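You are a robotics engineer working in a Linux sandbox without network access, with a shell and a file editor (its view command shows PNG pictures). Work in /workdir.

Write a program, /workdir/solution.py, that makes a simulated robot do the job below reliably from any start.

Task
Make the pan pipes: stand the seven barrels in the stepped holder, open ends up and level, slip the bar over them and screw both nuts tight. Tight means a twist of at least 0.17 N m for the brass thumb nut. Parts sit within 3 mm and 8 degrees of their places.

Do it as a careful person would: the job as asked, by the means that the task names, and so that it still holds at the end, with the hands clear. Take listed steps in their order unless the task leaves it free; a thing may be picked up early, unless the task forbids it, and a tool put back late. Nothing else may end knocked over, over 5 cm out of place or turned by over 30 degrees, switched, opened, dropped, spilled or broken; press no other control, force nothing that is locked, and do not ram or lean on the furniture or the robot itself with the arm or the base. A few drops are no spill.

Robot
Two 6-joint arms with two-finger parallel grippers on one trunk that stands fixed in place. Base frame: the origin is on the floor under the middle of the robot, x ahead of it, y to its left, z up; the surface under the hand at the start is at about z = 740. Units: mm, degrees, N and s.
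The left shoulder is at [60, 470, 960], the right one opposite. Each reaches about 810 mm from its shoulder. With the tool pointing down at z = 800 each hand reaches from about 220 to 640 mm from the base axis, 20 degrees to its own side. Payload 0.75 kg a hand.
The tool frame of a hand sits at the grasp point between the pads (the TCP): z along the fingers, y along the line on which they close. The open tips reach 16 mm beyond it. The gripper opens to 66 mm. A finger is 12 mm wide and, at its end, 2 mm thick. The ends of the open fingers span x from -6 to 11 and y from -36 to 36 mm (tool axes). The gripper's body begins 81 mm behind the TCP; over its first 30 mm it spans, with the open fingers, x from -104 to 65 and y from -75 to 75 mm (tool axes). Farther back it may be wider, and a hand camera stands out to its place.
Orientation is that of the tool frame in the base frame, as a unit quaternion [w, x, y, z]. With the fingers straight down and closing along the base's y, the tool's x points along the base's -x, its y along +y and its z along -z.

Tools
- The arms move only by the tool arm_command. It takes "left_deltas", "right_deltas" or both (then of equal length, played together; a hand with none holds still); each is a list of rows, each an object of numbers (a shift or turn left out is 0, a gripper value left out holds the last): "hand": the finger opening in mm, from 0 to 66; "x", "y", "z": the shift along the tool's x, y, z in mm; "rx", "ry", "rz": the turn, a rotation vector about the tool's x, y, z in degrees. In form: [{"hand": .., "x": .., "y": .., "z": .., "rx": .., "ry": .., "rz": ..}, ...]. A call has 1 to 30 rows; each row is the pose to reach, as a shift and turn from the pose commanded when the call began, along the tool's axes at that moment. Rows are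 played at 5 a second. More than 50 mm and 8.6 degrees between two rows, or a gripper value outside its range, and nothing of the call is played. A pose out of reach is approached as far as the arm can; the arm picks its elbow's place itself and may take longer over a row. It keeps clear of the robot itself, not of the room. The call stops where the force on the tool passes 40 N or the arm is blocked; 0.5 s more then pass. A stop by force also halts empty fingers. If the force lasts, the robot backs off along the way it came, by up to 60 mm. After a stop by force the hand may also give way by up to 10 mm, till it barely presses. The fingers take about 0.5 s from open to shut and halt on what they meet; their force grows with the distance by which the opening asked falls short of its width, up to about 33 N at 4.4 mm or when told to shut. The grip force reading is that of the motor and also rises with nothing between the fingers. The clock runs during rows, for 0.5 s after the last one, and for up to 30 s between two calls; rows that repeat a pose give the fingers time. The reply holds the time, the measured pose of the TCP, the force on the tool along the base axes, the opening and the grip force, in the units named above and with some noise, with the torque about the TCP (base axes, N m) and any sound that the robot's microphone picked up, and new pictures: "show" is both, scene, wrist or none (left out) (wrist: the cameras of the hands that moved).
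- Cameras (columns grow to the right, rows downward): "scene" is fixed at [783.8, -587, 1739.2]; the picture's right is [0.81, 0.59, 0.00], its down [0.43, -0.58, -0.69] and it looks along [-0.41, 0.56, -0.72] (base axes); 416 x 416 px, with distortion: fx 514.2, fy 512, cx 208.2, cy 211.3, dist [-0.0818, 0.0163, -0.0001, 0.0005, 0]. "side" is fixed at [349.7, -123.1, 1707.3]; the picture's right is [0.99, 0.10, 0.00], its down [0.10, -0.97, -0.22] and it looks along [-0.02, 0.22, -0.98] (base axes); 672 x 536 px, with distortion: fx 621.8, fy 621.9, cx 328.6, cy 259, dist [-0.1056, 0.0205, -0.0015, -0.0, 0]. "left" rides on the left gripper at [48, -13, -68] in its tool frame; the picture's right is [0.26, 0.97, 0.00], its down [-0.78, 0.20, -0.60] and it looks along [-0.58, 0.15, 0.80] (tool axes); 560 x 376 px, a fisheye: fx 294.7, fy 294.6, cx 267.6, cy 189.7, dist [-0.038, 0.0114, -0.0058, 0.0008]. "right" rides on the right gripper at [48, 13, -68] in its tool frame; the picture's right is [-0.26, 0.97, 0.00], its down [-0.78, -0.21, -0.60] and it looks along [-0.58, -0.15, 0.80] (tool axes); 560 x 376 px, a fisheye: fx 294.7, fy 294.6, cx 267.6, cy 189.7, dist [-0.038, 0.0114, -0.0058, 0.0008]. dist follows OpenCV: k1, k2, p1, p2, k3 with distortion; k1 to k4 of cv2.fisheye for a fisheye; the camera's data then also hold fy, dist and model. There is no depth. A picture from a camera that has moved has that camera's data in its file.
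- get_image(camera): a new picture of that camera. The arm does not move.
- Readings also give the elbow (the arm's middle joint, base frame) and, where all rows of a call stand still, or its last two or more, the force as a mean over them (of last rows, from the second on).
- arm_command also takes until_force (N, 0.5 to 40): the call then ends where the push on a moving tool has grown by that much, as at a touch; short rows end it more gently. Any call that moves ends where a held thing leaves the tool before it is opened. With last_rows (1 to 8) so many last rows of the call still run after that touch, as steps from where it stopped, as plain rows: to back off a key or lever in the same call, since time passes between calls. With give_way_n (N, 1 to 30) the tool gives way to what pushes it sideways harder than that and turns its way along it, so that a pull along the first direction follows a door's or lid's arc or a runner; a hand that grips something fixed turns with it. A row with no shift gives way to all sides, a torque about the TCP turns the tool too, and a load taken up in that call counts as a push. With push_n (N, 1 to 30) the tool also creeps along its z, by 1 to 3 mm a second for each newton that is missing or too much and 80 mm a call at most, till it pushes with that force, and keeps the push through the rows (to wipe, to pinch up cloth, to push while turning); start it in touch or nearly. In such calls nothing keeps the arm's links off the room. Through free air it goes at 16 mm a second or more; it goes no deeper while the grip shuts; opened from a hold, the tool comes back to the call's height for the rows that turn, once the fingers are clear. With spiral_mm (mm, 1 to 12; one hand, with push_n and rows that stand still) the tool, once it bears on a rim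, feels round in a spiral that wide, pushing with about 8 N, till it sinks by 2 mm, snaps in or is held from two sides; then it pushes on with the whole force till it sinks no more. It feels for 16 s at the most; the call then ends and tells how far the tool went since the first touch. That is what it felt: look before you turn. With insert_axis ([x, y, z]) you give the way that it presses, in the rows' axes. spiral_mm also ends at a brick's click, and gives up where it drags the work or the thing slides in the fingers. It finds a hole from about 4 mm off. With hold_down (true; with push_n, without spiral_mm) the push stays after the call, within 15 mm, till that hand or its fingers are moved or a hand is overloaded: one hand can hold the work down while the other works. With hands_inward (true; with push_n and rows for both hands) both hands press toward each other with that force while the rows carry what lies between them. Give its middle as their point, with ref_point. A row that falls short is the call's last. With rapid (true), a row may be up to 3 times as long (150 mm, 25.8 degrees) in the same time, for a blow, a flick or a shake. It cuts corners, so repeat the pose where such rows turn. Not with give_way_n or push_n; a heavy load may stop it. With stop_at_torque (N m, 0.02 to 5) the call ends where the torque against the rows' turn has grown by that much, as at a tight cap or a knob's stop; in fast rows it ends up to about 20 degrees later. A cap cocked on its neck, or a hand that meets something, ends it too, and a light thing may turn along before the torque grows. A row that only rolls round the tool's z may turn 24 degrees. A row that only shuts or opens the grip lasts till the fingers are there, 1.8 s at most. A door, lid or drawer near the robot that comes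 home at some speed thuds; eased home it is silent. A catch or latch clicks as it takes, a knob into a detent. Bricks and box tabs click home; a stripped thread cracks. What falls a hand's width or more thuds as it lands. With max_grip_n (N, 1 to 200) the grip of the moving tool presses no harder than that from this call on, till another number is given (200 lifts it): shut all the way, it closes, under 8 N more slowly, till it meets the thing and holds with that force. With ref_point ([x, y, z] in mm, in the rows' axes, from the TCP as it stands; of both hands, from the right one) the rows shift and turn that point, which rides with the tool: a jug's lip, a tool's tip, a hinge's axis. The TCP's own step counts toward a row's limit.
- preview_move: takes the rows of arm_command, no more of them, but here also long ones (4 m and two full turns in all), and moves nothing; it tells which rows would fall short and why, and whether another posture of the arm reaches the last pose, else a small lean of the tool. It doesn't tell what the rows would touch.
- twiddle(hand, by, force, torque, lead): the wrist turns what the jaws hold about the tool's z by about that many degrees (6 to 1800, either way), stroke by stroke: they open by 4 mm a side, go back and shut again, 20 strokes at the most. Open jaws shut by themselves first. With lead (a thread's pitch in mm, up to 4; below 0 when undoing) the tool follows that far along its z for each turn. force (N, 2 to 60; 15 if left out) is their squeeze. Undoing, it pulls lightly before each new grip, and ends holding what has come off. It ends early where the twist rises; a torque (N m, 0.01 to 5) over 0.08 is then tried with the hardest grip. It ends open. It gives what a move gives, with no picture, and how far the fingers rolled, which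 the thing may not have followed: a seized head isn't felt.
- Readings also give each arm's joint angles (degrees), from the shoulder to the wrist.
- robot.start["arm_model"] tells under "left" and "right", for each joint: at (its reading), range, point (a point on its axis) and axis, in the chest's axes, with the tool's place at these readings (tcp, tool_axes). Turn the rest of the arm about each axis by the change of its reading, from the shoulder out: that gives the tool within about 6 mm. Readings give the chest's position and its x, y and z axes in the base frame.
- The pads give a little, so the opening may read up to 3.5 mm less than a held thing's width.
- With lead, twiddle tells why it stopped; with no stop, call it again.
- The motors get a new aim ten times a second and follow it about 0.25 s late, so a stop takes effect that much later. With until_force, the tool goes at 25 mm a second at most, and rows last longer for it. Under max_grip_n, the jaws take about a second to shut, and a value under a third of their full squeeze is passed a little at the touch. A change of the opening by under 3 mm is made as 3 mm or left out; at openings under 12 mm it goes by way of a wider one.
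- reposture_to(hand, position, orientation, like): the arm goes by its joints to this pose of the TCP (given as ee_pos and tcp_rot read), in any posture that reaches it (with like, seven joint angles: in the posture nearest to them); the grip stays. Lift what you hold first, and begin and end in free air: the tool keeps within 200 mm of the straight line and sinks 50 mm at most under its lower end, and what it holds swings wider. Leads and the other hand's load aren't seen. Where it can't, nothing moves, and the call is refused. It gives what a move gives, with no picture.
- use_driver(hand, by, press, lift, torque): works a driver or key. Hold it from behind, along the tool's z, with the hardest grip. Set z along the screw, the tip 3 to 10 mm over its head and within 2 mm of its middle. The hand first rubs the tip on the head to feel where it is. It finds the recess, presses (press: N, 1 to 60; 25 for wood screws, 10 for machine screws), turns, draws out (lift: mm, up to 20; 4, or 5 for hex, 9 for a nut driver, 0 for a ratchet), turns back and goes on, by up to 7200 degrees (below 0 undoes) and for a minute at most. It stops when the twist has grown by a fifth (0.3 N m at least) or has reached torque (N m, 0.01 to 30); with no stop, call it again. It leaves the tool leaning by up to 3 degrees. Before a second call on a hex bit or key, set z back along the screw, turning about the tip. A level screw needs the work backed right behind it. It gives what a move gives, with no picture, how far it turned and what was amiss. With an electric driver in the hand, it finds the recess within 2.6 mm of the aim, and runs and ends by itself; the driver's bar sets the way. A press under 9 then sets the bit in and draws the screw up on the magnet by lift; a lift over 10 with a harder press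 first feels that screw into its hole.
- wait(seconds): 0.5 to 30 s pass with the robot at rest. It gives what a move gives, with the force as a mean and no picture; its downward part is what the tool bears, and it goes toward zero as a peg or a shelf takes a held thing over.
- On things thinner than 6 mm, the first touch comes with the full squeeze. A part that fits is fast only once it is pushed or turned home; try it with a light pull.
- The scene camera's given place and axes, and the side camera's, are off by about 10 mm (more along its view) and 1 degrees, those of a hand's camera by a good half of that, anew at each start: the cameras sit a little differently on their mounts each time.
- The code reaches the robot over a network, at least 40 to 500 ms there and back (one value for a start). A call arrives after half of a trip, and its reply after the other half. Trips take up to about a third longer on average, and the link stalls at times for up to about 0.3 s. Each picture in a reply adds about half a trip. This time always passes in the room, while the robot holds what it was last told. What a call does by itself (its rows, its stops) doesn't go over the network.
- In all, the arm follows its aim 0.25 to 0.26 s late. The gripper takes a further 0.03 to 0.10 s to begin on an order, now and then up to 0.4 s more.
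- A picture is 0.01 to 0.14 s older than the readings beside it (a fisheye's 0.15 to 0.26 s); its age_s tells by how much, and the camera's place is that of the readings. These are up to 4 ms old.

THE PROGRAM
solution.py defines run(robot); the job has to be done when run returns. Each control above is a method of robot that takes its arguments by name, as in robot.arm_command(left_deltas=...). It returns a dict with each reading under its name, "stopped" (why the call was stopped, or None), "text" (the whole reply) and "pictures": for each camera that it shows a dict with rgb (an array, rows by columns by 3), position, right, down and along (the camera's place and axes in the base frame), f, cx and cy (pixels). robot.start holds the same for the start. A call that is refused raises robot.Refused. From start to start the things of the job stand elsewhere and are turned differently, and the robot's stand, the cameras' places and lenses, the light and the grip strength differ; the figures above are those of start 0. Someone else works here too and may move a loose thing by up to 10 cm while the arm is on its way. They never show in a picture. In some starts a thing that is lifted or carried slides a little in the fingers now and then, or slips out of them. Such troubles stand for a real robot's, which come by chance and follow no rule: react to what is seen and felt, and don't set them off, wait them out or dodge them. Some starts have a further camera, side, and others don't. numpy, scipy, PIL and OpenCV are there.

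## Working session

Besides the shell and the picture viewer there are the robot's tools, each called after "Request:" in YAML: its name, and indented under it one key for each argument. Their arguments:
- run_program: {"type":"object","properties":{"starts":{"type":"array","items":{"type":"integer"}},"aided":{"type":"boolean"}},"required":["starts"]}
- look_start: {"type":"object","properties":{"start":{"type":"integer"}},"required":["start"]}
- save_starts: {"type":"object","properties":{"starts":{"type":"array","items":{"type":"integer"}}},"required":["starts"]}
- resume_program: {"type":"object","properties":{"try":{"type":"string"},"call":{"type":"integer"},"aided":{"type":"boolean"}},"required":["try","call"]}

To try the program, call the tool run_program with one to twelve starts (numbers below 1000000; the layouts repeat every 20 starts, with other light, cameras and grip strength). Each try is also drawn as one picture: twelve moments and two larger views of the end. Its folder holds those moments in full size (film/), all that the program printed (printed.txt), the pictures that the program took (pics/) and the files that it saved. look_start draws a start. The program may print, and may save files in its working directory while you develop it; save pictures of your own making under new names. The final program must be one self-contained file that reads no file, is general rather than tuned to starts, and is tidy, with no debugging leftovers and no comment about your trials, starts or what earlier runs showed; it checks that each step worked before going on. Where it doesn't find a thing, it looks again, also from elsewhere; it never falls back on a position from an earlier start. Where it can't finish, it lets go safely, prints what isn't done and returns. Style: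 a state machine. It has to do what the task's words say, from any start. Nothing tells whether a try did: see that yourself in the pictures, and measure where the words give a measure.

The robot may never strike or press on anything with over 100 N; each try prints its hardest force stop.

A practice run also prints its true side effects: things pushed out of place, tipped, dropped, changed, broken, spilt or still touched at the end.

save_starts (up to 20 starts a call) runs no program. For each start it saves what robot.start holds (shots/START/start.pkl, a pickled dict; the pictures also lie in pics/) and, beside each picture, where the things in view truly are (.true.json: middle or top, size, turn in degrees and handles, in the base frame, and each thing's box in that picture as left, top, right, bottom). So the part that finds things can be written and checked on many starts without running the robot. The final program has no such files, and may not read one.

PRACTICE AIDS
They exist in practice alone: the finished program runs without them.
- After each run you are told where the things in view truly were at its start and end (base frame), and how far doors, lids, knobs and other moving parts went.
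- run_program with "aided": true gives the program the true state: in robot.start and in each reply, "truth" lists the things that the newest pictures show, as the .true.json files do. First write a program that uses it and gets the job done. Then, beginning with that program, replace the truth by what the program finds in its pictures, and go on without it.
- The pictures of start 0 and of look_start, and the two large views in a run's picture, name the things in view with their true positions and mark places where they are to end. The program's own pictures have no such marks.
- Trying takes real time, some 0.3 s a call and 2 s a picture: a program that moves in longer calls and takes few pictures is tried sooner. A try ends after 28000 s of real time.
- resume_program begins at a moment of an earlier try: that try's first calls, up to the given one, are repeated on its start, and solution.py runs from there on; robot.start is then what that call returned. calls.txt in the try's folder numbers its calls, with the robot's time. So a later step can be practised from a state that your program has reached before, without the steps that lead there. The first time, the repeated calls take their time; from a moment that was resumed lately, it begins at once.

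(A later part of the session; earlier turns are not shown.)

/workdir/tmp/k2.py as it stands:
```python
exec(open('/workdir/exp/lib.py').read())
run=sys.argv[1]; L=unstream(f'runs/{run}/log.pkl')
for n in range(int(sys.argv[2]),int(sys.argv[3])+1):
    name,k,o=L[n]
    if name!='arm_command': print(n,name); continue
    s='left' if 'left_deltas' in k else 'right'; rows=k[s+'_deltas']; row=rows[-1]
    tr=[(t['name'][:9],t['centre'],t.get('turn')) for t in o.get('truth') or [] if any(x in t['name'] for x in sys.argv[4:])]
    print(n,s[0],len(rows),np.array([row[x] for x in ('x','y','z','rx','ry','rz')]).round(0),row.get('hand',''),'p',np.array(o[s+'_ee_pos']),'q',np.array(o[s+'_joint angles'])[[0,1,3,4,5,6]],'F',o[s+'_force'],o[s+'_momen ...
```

```bash
cd /workdir; python3 tmp/k2.py 026_start2 307 322 nut holder | sed 's/q \[[^]]*\]//' | cut -c1-260; sed -i "s/t.get('turn')/t.get('tilt')/" tmp/k2.py; python3 tmp/k2.py 026_start2 307 322 nut holder | sed 's/.*\[(/[(/' | cut -c1-200; for r in 026_start{9,10,11,17} 025_start{0,2,3,4}; do echo "## $r"; awk '/== insert .* nut/{f=1} /== (reach|recover|search|pick)/{f=0} f' runs/$r/printed.txt | grep -v recheck | sed 's/ d \[.*\] \(b\|f\)/ \1/' | cut -c1-170; done
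```

```text
307 l 5 [-4.  1. -0.  1.  1.  1.]  p [494.4 131.7 897.3]  F [8.9, -7.6, -0.5] [0.0, 0.1, 0.1] 23.8 21.1  [('brass thu', [494.0, 132.0, 889.0], None), ('brass thu', [502.0, -275.0, 747.0], None), ('stepped p', [493.0, 45.0, 806.0], None)]
308 l 6 [-3.  0.  7.  0.  0.  0.]  p [492.5 133.7 889.7]  F [8.6, -6.6, -0.5] [-0.01, 0.08, 0.1] 23.8 20.7  [('brass thu', [492.0, 134.0, 881.0], None), ('brass thu', [502.0, -275.0, 747.0], None), ('stepped p', [493.0, 45.0, 806.0], None)]
309 l 11 [-0.  1. 15.  0.  0.  0.]  p [492.2 133.9 879.4]  F [6.1, -5.6, -0.7] [-0.02, 0.05, 0.07] 23.8 20.9  [('brass thu', [492.0, 134.0, 871.0], None), ('brass thu', [502.0, -275.0, 747.0], None), ('stepped p', [493.0, 45.0, 806.0], None)]
310 l 4 [ 1. -1.  6.  0.  0.  0.]  p [493.2 133.2 879.4]  F [-3.1, 1.6, -0.3] [0.03, 0.04, 0.06] 23.8 21.1  [('brass thu', [493.0, 134.0, 871.0], None), ('brass thu', [502.0, -275.0, 747.0], None), ('stepped p', [493.0, 45.0, 806.0], None)]
311 get_image
312 l 8 [-1.  3. 11.  0.  0.  0.]  p [495.2 132.1 877.2]  F [5.2, -4.4, 8.3] [0.07, 0.1, 0.06] 23.8 21.0  [('brass thu', [495.0, 132.0, 869.0], None), ('brass thu', [502.0, -275.0, 747.0], None), ('stepped p', [493.0, 46.0, 807.0], None)]
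313 l 3 [0. 3. 3. 0. 0. 0.]  p [495.  131.8 876.5]  F [5.8, -4.9, 10.4] [0.02, 0.12, 0.04] 23.8 21.3  [('brass thu', [495.0, 132.0, 869.0], None), ('brass thu', [502.0, -275.0, 747.0], None), ('stepped p', [493.0, 46.0, 807.0], None)]
314 l 3 [-1.  2.  3.  0.  0.  0.]  p [494.8 131.8 875.7]  F [5.5, -4.8, 10.3] [-0.01, 0.1, -0.03] 23.8 21.4  [('brass thu', [495.0, 132.0, 869.0], None), ('brass thu', [502.0, -275.0, 747.0], None), ('stepped p', [493.0, 46.0, 807.0], None)]
315 get_image
316 l 3 [  7. -11. -59.   3.   2.  -0.]  p [491.8 130.7 901.7]  F [0.5, -0.4, -5.9] [-0.01, 0.02, 0.01] 23.5 20.8  [('brass thu', [492.0, 130.0, 894.0], None), ('brass thu', [502.0, -275.0, 747.0], None), ('stepped p', [493.0, 54.0, 823.0], None)]
317 l 11 [-6. -0. 14. -5. -1. 30.]  p [492.2 131.8 902.8]  F [-10.7, 5.5, -3.9] [0.12, 0.08, 0.13] 23.5 21.5  [('brass thu', [491.0, 132.0, 895.0], None), ('brass thu', [502.0, -275.0, 747.0], None), ('stepped p', [492.0, 56.0, 824.0], None)]
318 l 4 [-4.  3.  2.  1. -0.  0.]  p [494.5 134.3 899.7]  F [6.6, -6.6, 2.6] [0.15, 0.26, 0.06] 23.5 21.0  [('brass thu', [493.0, 134.0, 892.0], None), ('brass thu', [502.0, -275.0, 747.0], None), ('stepped p', [493.0, 57.0, 822.0], None)]
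319 l 7 [4. 1. 9. 0. 0. 0.]  p [495.5 134.  899.3]  F [5.7, -4.2, 7.3] [0.1, 0.24, -0.06] 23.5 21.2  [('brass thu', [494.0, 134.0, 892.0], None), ('brass thu', [502.0, -275.0, 747.0], None), ('stepped p', [493.0, 57.0, 822.0], None)]
320 l 6 [3. 1. 8. 0. 0. 0.]  p [495.6 133.8 897.8]  F [4.4, -3.4, 12.0] [0.09, 0.21, -0.07] 23.5 21.1  [('brass thu', [495.0, 134.0, 892.0], None), ('brass thu', [502.0, -275.0, 747.0], None), ('stepped p', [494.0, 57.0, 822.0], None)]
321 l 3 [1. 2. 3. 0. 0. 0.]  p [495.2 133.8 897.5]  F [5.0, -2.3, 11.8] [0.05, 0.19, -0.1] 23.3 21.2  [('brass thu', [494.0, 134.0, 892.0], None), ('brass thu', [502.0, -275.0, 747.0], None), ('stepped p', [493.0, 57.0, 822.0], None)]
322 get_image
[('brass thu', [494.0, 132.0, 889.0], 2), ('brass thu', [502.0, -275.0, 747.0], 0), ('stepped p', [493.0, 45.0, 806.0], 0)]
[('brass thu', [492.0, 134.0, 881.0], 2), ('brass thu', [502.0, -275.0, 747.0], 0), ('stepped p', [493.0, 45.0, 806.0], 0)]
[('brass thu', [492.0, 134.0, 871.0], 2), ('brass thu', [502.0, -275.0, 747.0], 0), ('stepped p', [493.0, 45.0, 806.0], 0)]
[('brass thu', [493.0, 134.0, 871.0], 3), ('brass thu', [502.0, -275.0, 747.0], 0), ('stepped p', [493.0, 45.0, 806.0], 0)]
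311 get_image
[('brass thu', [495.0, 132.0, 869.0], 3), ('brass thu', [502.0, -275.0, 747.0], 0), ('stepped p', [493.0, 46.0, 807.0], 0)]
[('brass thu', [495.0, 132.0, 869.0], 6), ('brass thu', [502.0, -275.0, 747.0], 0), ('stepped p', [493.0, 46.0, 807.0], 0)]
[('brass thu', [495.0, 132.0, 869.0], 7), ('brass thu', [502.0, -275.0, 747.0], 0), ('stepped p', [493.0, 46.0, 807.0], 0)]
315 get_image
[('brass thu', [492.0, 130.0, 894.0], 10), ('brass thu', [502.0, -275.0, 747.0], 0), ('stepped p', [493.0, 54.0, 823.0], 10)]
[('brass thu', [491.0, 132.0, 895.0], 11), ('brass thu', [502.0, -275.0, 747.0], 0), ('stepped p', [492.0, 56.0, 824.0], 11)]
[('brass thu', [493.0, 134.0, 892.0], 9), ('brass thu', [502.0, -275.0, 747.0], 0), ('stepped p', [493.0, 57.0, 822.0], 9)]
[('brass thu', [494.0, 134.0, 892.0], 10), ('brass thu', [502.0, -275.0, 747.0], 0), ('stepped p', [493.0, 57.0, 822.0], 10)]
[('brass thu', [495.0, 134.0, 892.0], 10), ('brass thu', [502.0, -275.0, 747.0], 0), ('stepped p', [494.0, 57.0, 822.0], 10)]
[('brass thu', [494.0, 134.0, 892.0], 10), ('brass thu', [502.0, -275.0, 747.0], 0), ('stepped p', [493.0, 57.0, 822.0], 10)]
322 get_image
## 026_start9
== insert left nut call 238 t 632 real 511
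      descend 240 0.7 (1.6 2.7 15) (-0.2 0.1 5|0) (0.2 -0.7 0|1)
  look 241 l th-2 az-135 board:274/0.96 fingers:123/0.84 holder:62/0.95 left nut:121/0.81  | est-true [0.2 0.5 0.4] tilt 1/1
      descend 241 0.5 (-0.4 0.3 1) 
      descend 245 inf (-0.4 0.3 11) (0.8 -0.4 8|4) (1.0 -0.5 7|10) (0.9 -0.5 7|9) (1.0 -0.6 8|11)
  look 246 l th-2 az-135 board:262/0.96 fingers:123/0.80 holder:24/0.83 left nut:121/0.80  | est-true [0.2 0.6 0.1] tilt 0/2
left nut: it did not go in
== insert left nut call 249 t 649 real 531
      descend 251 0.7 (2.6 3.2 11) (0.8 1.2 4|-1) (0.6 0.3 1|-0)
  look 252 l th-2 az-135 board:271/0.95 fingers:123/0.84 holder:66/0.91 left nut:121/0.81  | est-true [ 0.4 -0.   0.3] tilt 1/1
      descend 252 0.6 (0.6 0.1 1) 
      descend 255 0.5 (0.6 0.1 12) (-1.3 1.3 4|-0) (-0.1 0.6 2|2) (0.1 0.5 1|5)
  look 256 l th-2 az-135 board:268/0.91 fingers:117/0.76 holder:77/0.90 left nut:122/0.78  | est-true [-0.3  0.5 -0.2] tilt 1/0
  look 258 l th-2 az-135 board:334/0.92 fingers:148/0.85 holder:24/0.75 left nut:82/0.90  | est-true [ 0.6 -0.5 -0.5] tilt 0/0
== insert right nut call 386 t 1140 real 1032
      descend 391 0.9 (-2.1 1.8 17) (-1.1 1.5 11|0) (-0.2 -2.0 3|-1) (0.4 -1.4 -1|-1) (-1.1 0.2 -0|-0) (-0.9 -0.1 -1|0)
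  look 392 r th-20 az-165 bar:145/0.69 board:393/0.93 fingers:105/0.83 holder:110/0.90 right nut:117/0.68  | est-true [ 0.7 -0.2  1. ] tilt 1/2
      descend 393 0.7 (-1.0 -0.2 -1) (-0.6 -0.5 -1|0)
      descend 396 inf (-0.6 -0.5 9) (3.9 1.3 9|9) (3.6 1.4 9|8) (3.4 1.7 9|12)
  look 397 r th-22 az-165 bar:129/0.60 board:404/0.93 fingers:106/0.78 holder:107/0.94 right nut:114/0.69  | est-true [ 0.2 -0.2  1.1] tilt 3/4
right nut: it did not go in
== insert right nut call 400 t 1165 real 1061
      descend 404 0.8 (-1.2 0.5 19) (-0.8 -0.2 15|-1) (0.4 -0.2 8|2) (0.7 -0.3 2|1) (0.7 -0.3 1|2)
  look 405 r th-21 az-164 board:384/0.91 fingers:110/0.83 holder:113/0.88 right nut:118/0.69  | est-true [ 0.5 -0.4  0.6] tilt 1/2
      descend 405 0.6 (0.6 -0.2 1) 
      descend 410 inf (0.6 -0.2 11) (0.5 -0.6 5|1) (1.3 -0.4 2|5) (1.6 -0.4 2|9) (1.5 -0.3 2|7) (1.5 -0.3 2|8)
  look 411 r th-22 az-165 bar:137/0.66 board:366/0.92 fingers:109/0.74 holder:112/0.92 right nut:118/0.81  | est-true [ 0.2 -0.5  0.6] tilt 1/0
  look 413 r th-22 az-165 board:460/0.93 fingers:130/0.96 holder:106/0.92 right nut:81/0.85  | est-true [ 0.2 -0.3  0.5] tilt 0/0
## 026_start10
== insert left nut call 258 t 620 real 502
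      descend 260 0.7 (-0.3 0.6 13) (-0.3 0.9 3|-1) (0.5 0.4 0|-0)
  look 261 l th-14 az1 board:262/0.92 fingers:114/0.94 holder:77/0.94 left nut:116/0.84  | est-true [-0.3 -0.4  0.4] tilt 1/2
      descend 263 0.5 (0.9 0.8 0) (0.9 0.0 0|1) (-0.4 0.3 1|-1)
      descend 269 inf (-0.4 0.3 11) (1.1 -0.6 8|2) (3.8 -0.9 8|7) (0.1 0.2 2|3) (0.1 0.1 2|5) (0.2 0.2 2|7) (0.4 0.2 2|6)
  look 270 l th-14 az1 bar:101/0.47 board:310/0.96 fingers:113/0.92 holder:84/0.94 left nut:117/0.76 REFUTED {'bar'} | est-true [-0.  -0.7  0.4] tilt 0/0
  look 272 l th-14 az1 board:289/0.94 fingers:141/0.96 holder:83/0.99 left nut:87/0.95  | est-true [-0.6 -0.9  0.8] tilt 0/0
== insert right nut call 381 t 1069 real 951
      descend 384 0.5 (-0.7 3.0 20) (-0.9 1.8 15|0) (0.7 -0.1 10|-1) (-0.1 -0.5 -0|1)
  look 385 r th-11 az-165 bar:148/0.67 board:384/0.93 fingers:102/0.85 holder:100/0.90 right nut:111/0.68  | est-true [ 0.9 -0.6  0.9] tilt 1/2
      descend 385 0.7 (0.4 -0.6 -0) 
      descend 389 inf (0.4 -0.6 10) (1.9 -0.6 2|7) (1.4 -0.8 2|4) (1.4 -0.6 2|6) (1.5 -0.6 2|8)
  look 390 r th-12 az-165 bar:138/0.60 board:374/0.89 fingers:100/0.79 holder:105/0.94 right nut:111/0.83  | est-true [ 0.7 -0.4  0.9] tilt 2/0
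  look 392 r th-12 az-165 board:417/0.93 fingers:127/0.98 holder:110/0.95 right nut:77/0.91  | est-true [ 0.1 -0.5  0.2] tilt 0/0
## 026_start11
== insert left nut call 239 t 680 real 539
      descend 241 0.7 (0.8 1.5 14) (0.9 1.1 6|0) (0.5 -0.4 -0|-0)
  look 242 l th-3 az15 board:262/0.87 fingers:89/0.99 holder:56/0.73 left nut:92/0.97  | est-true [-0.1 -0.4  0.5] tilt 1/2
      descend 242 0.7 (0.6 -0.4 -0) 
      descend 245 inf (0.6 -0.4 10) (2.0 -1.9 8|10) (2.1 -1.8 7|14) (1.4 -1.7 8|9)
  look 246 l th-2 az16 board:248/0.88 fingers:96/1.00 holder:56/0.79 left nut:92/0.96  | est-true [-0.3 -0.3  0.1] tilt 1/1
left nut: it did not go in
== insert left nut call 249 t 698 real 561
      descend 251 0.6 (-0.6 1.3 14) (0.5 1.3 4|1) (0.2 0.5 -0|0)
  look 252 l th-4 az16 board:253/0.88 fingers:89/1.00 holder:56/0.84 left nut:91/0.96  | est-true [-0.2 -0.4  0.5] tilt 1/3
      descend 252 0.6 (0.5 0.3 -0) 
      descend 259 inf (0.5 0.3 10) (2.5 -0.7 2|0) (1.4 -0.4 2|-4) (-0.6 -0.9 5|-4) (-1.3 0.3 2|2) (-0.3 0.2 2|5) (0.6 0.1 2|6) (0.7 0.2 2|6)
  look 260 l th-3 az16 board:237/0.88 fingers:93/1.00 holder:76/0.88 left nut:92/0.87  | est-true [-0.8 -0.2 -0. ] tilt 1/1
  look 262 l th-2 az16 board:292/0.89 fingers:121/1.00 holder:47/0.87 left nut:63/0.89  | est-true [-0.1 -0.4  0.3] tilt 0/0
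== insert right nut call 378 t 1211 real 1054
      descend 381 0.6 (1.2 -0.6 15) (0.9 -1.6 3|1) (1.2 1.4 2|-0) (-0.6 0.2 1|-2)
  look 382 r th-30 az-91 board:317/0.94 fingers:95/0.60 holder:7/0.29 right nut:108/0.77  | est-true [ 0.5 -0.   0.2] tilt 1/2
      descend 388 2.3 (-1.2 -0.3 1) (0.5 0.9 3|1) (-1.2 0.1 2|-2) (1.8 0.3 1|1) (0.6 -1.4 -0|-2) (-0.7 0.8 0|-2) (1.5 -1.8 0|-2)
right nut: it would not line up
== insert right nut call 391 t 1239 real 1081
      descend 393 0.7 (-0.2 -1.0 17) (1.2 -0.0 10|2) (0.6 -0.3 -2|1)
  look 394 r th-30 az-90 board:319/0.93 fingers:96/0.60 holder:2/0.00 right nut:105/0.71  | est-true [ 0.2  0.2 -0.2] tilt 0/1
      descend 398 1.1 (0.5 -0.8 -2) (0.8 -0.7 -2|-0) (0.8 -0.7 -2|0) (0.7 -0.7 -2|-1) (-1.0 0.5 -3|-2)
      descend 402 inf (-1.0 0.5 8) (1.2 0.2 2|1) (1.2 0.1 2|-2) (-0.1 -0.1 2|-4) (-1.6 -0.3 2|-3)
  look 403 r th-30 az-90 bar:72/0.51 board:326/0.94 fingers:98/0.56 holder:1/0.00 right nut:104/0.79  | est-true [-0.  -0.1  0.6] tilt 1/0
  look 405 r th-30 az-90 board:337/0.91 fingers:111/0.83 holder:4/0.25 right nut:84/0.85  | est-true [0.1 0.3 0. ] tilt 0/0
## 026_start17
== insert left nut call 313 t 880 real 725
      descend 315 0.3 (-1.5 0.6 18) (-0.4 0.4 10|2) (0.2 -0.2 -0|0)
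  look 316 l th-2 az60 board:217/0.94 fingers:99/0.83 holder:17/0.29 left nut:103/0.86 REFUTED {'holder'} | est-true [ 0.3 -0.6 -0.2] tilt 1/2
      descend 316 0.5 (0.1 -0.5 -0) 
      descend 319 inf (0.1 -0.5 10) (2.2 -2.0 8|12) (2.1 -2.1 8|8) (2.4 -2.1 7|15)
  look 320 l th-3 az61 board:230/0.95 fingers:97/0.88 holder:12/0.33 left nut:103/0.86 REFUTED {'holder'} | est-true [ 0.2 -0.1  0.1] tilt 1/3
left nut: it did not go in
== insert left nut call 324 t 905 real 756
      descend 326 0.6 (-2.3 1.8 12) (-0.7 0.9 3|1) (0.3 0.5 -1|2)
  look 327 l th-2 az-135 board:212/0.94 fingers:96/0.80 holder:43/0.53 left nut:105/0.74  | est-true [0.2 0.2 0.2] tilt 1/2
      descend 328 0.4 (-0.3 0.8 -1) (-0.1 0.4 -2|2)
      descend 332 inf (-0.1 0.4 9) (0.5 0.2 2|3) (0.6 0.2 2|3) (0.7 0.1 2|2) (0.7 0.1 2|4)
  look 333 l th-2 az-134 board:210/0.96 fingers:97/0.60 holder:43/0.47 left nut:101/0.77 REFUTED {'holder'} | est-true [ 0.4 -0.1  0.3] tilt 1/1
  look 335 l th-1 az-135 board:264/0.88 fingers:118/0.78 holder:36/0.42 left nut:76/1.00 REFUTED {'holder'} | est-true [ 0.7 -0.4 -0.2] tilt 0/0
== insert right nut call 445 t 1371 real 1214
      descend 447 0.3 (-2.1 -0.3 12) (-1.5 0.2 3|1) (0.1 -0.3 -0|0)
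  look 448 r th-2 az105 board:196/0.90 fingers:93/0.87 holder:46/0.59 right nut:91/0.81  | est-true [-0.1 -0.4  1. ] tilt 1/3
      descend 448 0.5 (0.2 -0.4 -1) 
      descend 452 1.1 (0.2 -0.4 9) (1.1 -0.1 2|2) (1.0 -0.2 2|1) (1.1 -0.1 2|1) (1.1 -0.2 1|3)
  look 453 r th-2 az105 board:191/0.90 fingers:92/0.90 holder:51/0.53 right nut:90/0.87  | est-true [-0.6 -0.2  0.5] tilt 1/0
  look 455 r th-1 az105 board:285/0.87 fingers:121/1.00 holder:43/0.44 right nut:59/0.98 REFUTED {'holder'} | est-true [ 0.5 -0.3  1.2] tilt 0/0
## 025_start0
== insert left nut call 303 t 696 real 720
      descend 307 ok (1.2 0.4 15) (0.6 -0.5 5|1) (0.9 -1.0 0|-0) (-1.1 0.2 1|-2) (-0.0 -0.5 1|-0)
  look 308 l th-1 az-150 bar:47/0.60 board:328/0.82 fingers:77/0.84 holder:74/0.76 left nut:89/1.00  | est-true [-0.1 -0.6 -0.7] tilt 1/1
      descend 308 ok (-0.1 -0.3 0) 
      descend 312 ok (-0.1 -0.3 11) (0.5 1.0 6|1) (1.5 0.2 2|2) (0.3 0.0 2|-3) (0.6 -0.4 1|1)
  look 313 l th-1 az-150 board:316/0.80 fingers:78/0.76 holder:71/0.75 left nut:87/0.94  | est-true [ 0.3 -0.4 -0.2] tilt 1/0
  look 315 l th-1 az-150 bar:84/0.60 board:383/0.83 fingers:102/0.90 holder:80/0.71 left nut:64/1.00  | est-true [-0.1 -0.5 -0.3] tilt 0/0
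== insert right nut call 511 t 1266 real 1266
      descend 512 ok (0.9 -3.8 10) (0.6 0.5 -1|1)
  look 513 r th19 az75 board:284/0.97 fingers:87/0.93 holder:53/0.94 right nut:77/0.99  | est-true [ 0.6 -0.1  0.3] tilt 1/1
      descend 515 ok (0.8 0.5 -1) (-1.4 -1.3 -2|-1) (0.3 0.3 -2|1)
      descend 518 ok (0.3 0.3 9) (1.8 1.0 6|9) (2.0 1.2 5|9) (-0.1 -0.2 1|8)
  look 519 r th19 az75 board:248/0.97 fingers:80/0.93 holder:49/0.96 right nut:76/0.99  | est-true [-0.4  0.1 -0.5] tilt 0/0
  look 521 r th19 az75 board:259/0.98 fingers:96/0.92 holder:64/0.97 right nut:57/0.91  | est-true [-0.4 -0.1 -0.2] tilt 0/0
## 025_start2
== insert left nut call 249 t 632 real 642
      descend 251 ok (-0.3 -0.8 14) (-0.2 0.2 6|0) (0.4 -0.0 1|-0)
  look 252 l th-1 az180 bar:127/0.66 board:351/0.81 fingers:104/0.88 holder:84/0.93 left nut:106/0.75  | est-true [ 0.  -0.4  0.1] tilt 1/1
      descend 252 ok (0.4 -0.3 0) 
      descend 257 FAIL (0.4 -0.3 11) (0.8 -0.7 7|-0) (0.1 -0.3 3|1) (-0.0 -0.1 2|2) (0.5 -0.4 2|3) (0.7 -0.4 2|3)
  look 258 l th-1 az180 bar:120/0.64 board:334/0.81 fingers:105/0.89 holder:87/0.90 left nut:106/0.84  | est-true [ 0.  -0.3  0.3] tilt 1/0
  look 260 l th-0 az180 bar:146/0.68 board:427/0.84 fingers:139/0.94 holder:79/0.91 left nut:73/0.53  | est-true [ 0.4 -0.4 -0.1] tilt 0/0
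== insert right nut call 515 t 1292 real 1261
      descend 519 ok (1.0 1.0 22) (0.3 1.1 19|-0) (-0.4 0.1 12|-0) (-1.1 0.0 5|1) (-0.5 0.6 0|0)
  look 520 r th-12 az-165 board:430/0.86 fingers:88/0.78 holder:97/0.85 right nut:94/0.80  | est-true [-1.6 -1.2 -0.6] tilt 1/2
      descend 523 ok (-0.8 0.4 0) (-0.7 0.6 1|1) (-0.6 0.6 1|-1) (-0.3 -0.7 1|-2)
      descend 525 ok (-0.3 -0.7 11) (-0.3 -0.5 5|-1) (0.9 -0.5 1|3)
  look 526 r th-12 az-165 bar:120/0.63 board:396/0.84 fingers:88/0.74 holder:87/0.91 right nut:87/0.78  | est-true [-1.8 -1.  -0. ] tilt 1/0
  look 528 r th-13 az-165 board:483/0.87 fingers:118/0.99 holder:94/0.89 left nut:9/0.44 right nut:64/0.86  | est-true [-1.9 -0.9 -0.1] tilt 0/0
## 025_start3
== insert left nut call 306 t 858 real 814
      descend 312 ok (0.5 0.5 16) (0.3 -1.3 4|-1) (0.1 -0.8 2|-1) (1.2 -0.2 2|1) (1.3 -0.2 2|-0) (0.7 -0.7 -1|-2) (0.3 -0.9 -4|0)
  look 313 r th-30 az-106 board:248/0.94 fingers:94/0.63 holder:1/0.00 left nut:119/0.76  | est-true [ 0.4 -0.3  1.1] tilt 1/1
      descend 314 ok (0.3 -1.1 -4) (0.1 -0.4 -5|1)
      descend 315 ok (0.1 -0.4 5) (-0.3 -0.2 1|2)
  look 316 r th-31 az-106 board:243/0.96 fingers:93/0.65 left nut:121/0.79  | est-true [ 0.9 -0.4  0.3] tilt 1/1
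  look 318 r th-31 az-106 board:296/0.93 fingers:104/0.62 holder:3/1.00 left nut:80/0.89  | est-true [ 0.6 -0.5  1.2] tilt 0/0
== insert right nut call 500 t 1411 real 1325
      descend 503 ok (0.3 0.9 15) (0.7 0.7 10|0) (1.5 0.3 1|0) (-0.4 0.5 0|0)
  look 504 l th21 az-29 board:193/0.95 fingers:88/1.00 holder:51/0.69 right nut:82/0.99  | est-true [-3.4 -0.8  0.8] tilt 1/1
      descend 504 ok (-0.0 0.7 0) 
      descend 506 ok (-0.0 0.7 11) (-0.5 -0.2 5|1) (0.3 -0.4 1|8)
  look 507 l th22 az-29 board:205/0.97 fingers:87/1.00 holder:63/0.89 right nut:83/0.99  | est-true [-3.5 -0.6  0.4] tilt 1/1
  look 509 l th22 az-30 board:176/0.98 fingers:118/0.98 holder:49/0.94 right nut:72/0.94  | est-true [-3.1 -0.4  0.5] tilt 0/0
## 025_start4
== insert left nut call 321 t 711 real 705
      descend 327 ok (0.9 0.2 14) (0.6 0.3 6|-0) (1.6 -0.7 2|-0) (-0.2 0.2 2|-2) (0.8 -0.4 3|-1) (-1.3 0.8 -2|-2) (-0.3 -0.0 -2|0)
  look 328 l th-7 az-165 bar:84/0.54 board:528/0.83 fingers:96/0.80 holder:96/0.80 left nut:102/0.81  | est-true [ 0.6 -0.2  0.5] tilt 1/2
      descend 328 ok (-0.1 0.6 -1) 
      descend 332 FAIL (-0.1 0.6 9) (1.2 0.1 2|8) (1.2 0.1 2|4) (1.3 0.1 2|4) (1.5 0.1 2|5)
  look 333 l th-8 az-165 bar:76/0.50 board:529/0.83 fingers:90/0.70 holder:69/0.77 left nut:101/0.89  | est-true [-0.3  0.2  1.2] tilt 0/1
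  look 335 l th-8 az-165 bar:120/0.55 board:524/0.80 fingers:125/0.82 holder:99/0.79 left nut:67/0.76  | est-true [ 0.5 -0.1  0.3] tilt 0/0
== insert right nut call 515 t 1227 real 1190
      descend 521 ok (-1.7 1.0 14) (-0.1 -1.4 6|-1) (-1.7 1.5 3|-0) (1.0 -0.8 1|2) (-1.1 -0.5 -0|0) (-1.0 -0.2 -0|0) (-0.6 0.6 0|1)
  look 522 r th30 az60 board:138/0.89 fingers:82/0.94 holder:66/0.91 right nut:80/0.94  | est-true [-1.2 -0.5 -0.1] tilt 1/1
      descend 524 ok (-0.3 0.9 -0) (-1.3 -0.1 -1|-1) (0.6 -0.1 -0|0)
      descend 527 FAIL (0.6 -0.1 10) (2.9 1.9 7|7) (3.2 2.6 6|8) (2.9 2.7 6|8)
  look 528 r th32 az60 board:129/0.91 fingers:83/0.93 holder:58/0.83 right nut:81/0.35 REFUTED {'right nut'} | est-true [-1.1  0.2 -0.2] tilt 3/8
  look 528 r th32 az60 board:129/0.91 fingers:85/0.93 holder:58/0.83 right nut:80/0.86  | est-true [-1.4 -0.2  0.4] tilt 8/8
right nut: it slid in the fingers
== insert right nut call 558 t 1357 real 1303
      descend 564 ok (-0.8 -2.4 22) (0.1 0.5 16|-0) (-1.1 2.3 7|-1) (-0.6 1.8 -2|0) (-1.1 -0.3 -4|2) (-1.3 -0.1 -4|0) (0.0 0.4 -4|2)
  look 565 l th-3 az165 bar:87/0.66 board:361/0.86 fingers:94/0.82 holder:111/0.72 right nut:101/0.80  | est-true [-1.1 -0.5 -0.2] tilt 2/2
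      descend 565 ok (0.1 0.4 -4) 
      descend 569 FAIL (0.1 0.4 6) (0.1 -0.6 2|5) (0.1 -0.5 2|1) (0.3 -0.7 2|5) (0.5 -0.7 2|9)
  look 570 l th-4 az165 bar:76/0.67 board:359/0.85 fingers:96/0.70 holder:102/0.68 right nut:101/0.83  | est-true [-1.9 -0.2  0.1] tilt 2/0
  look 572 l th-5 az165 bar:122/0.66 board:405/0.89 fingers:127/0.97 holder:103/0.72 right nut:73/0.67  | est-true [-2.  -0.1  0.4] tilt 0/0
```

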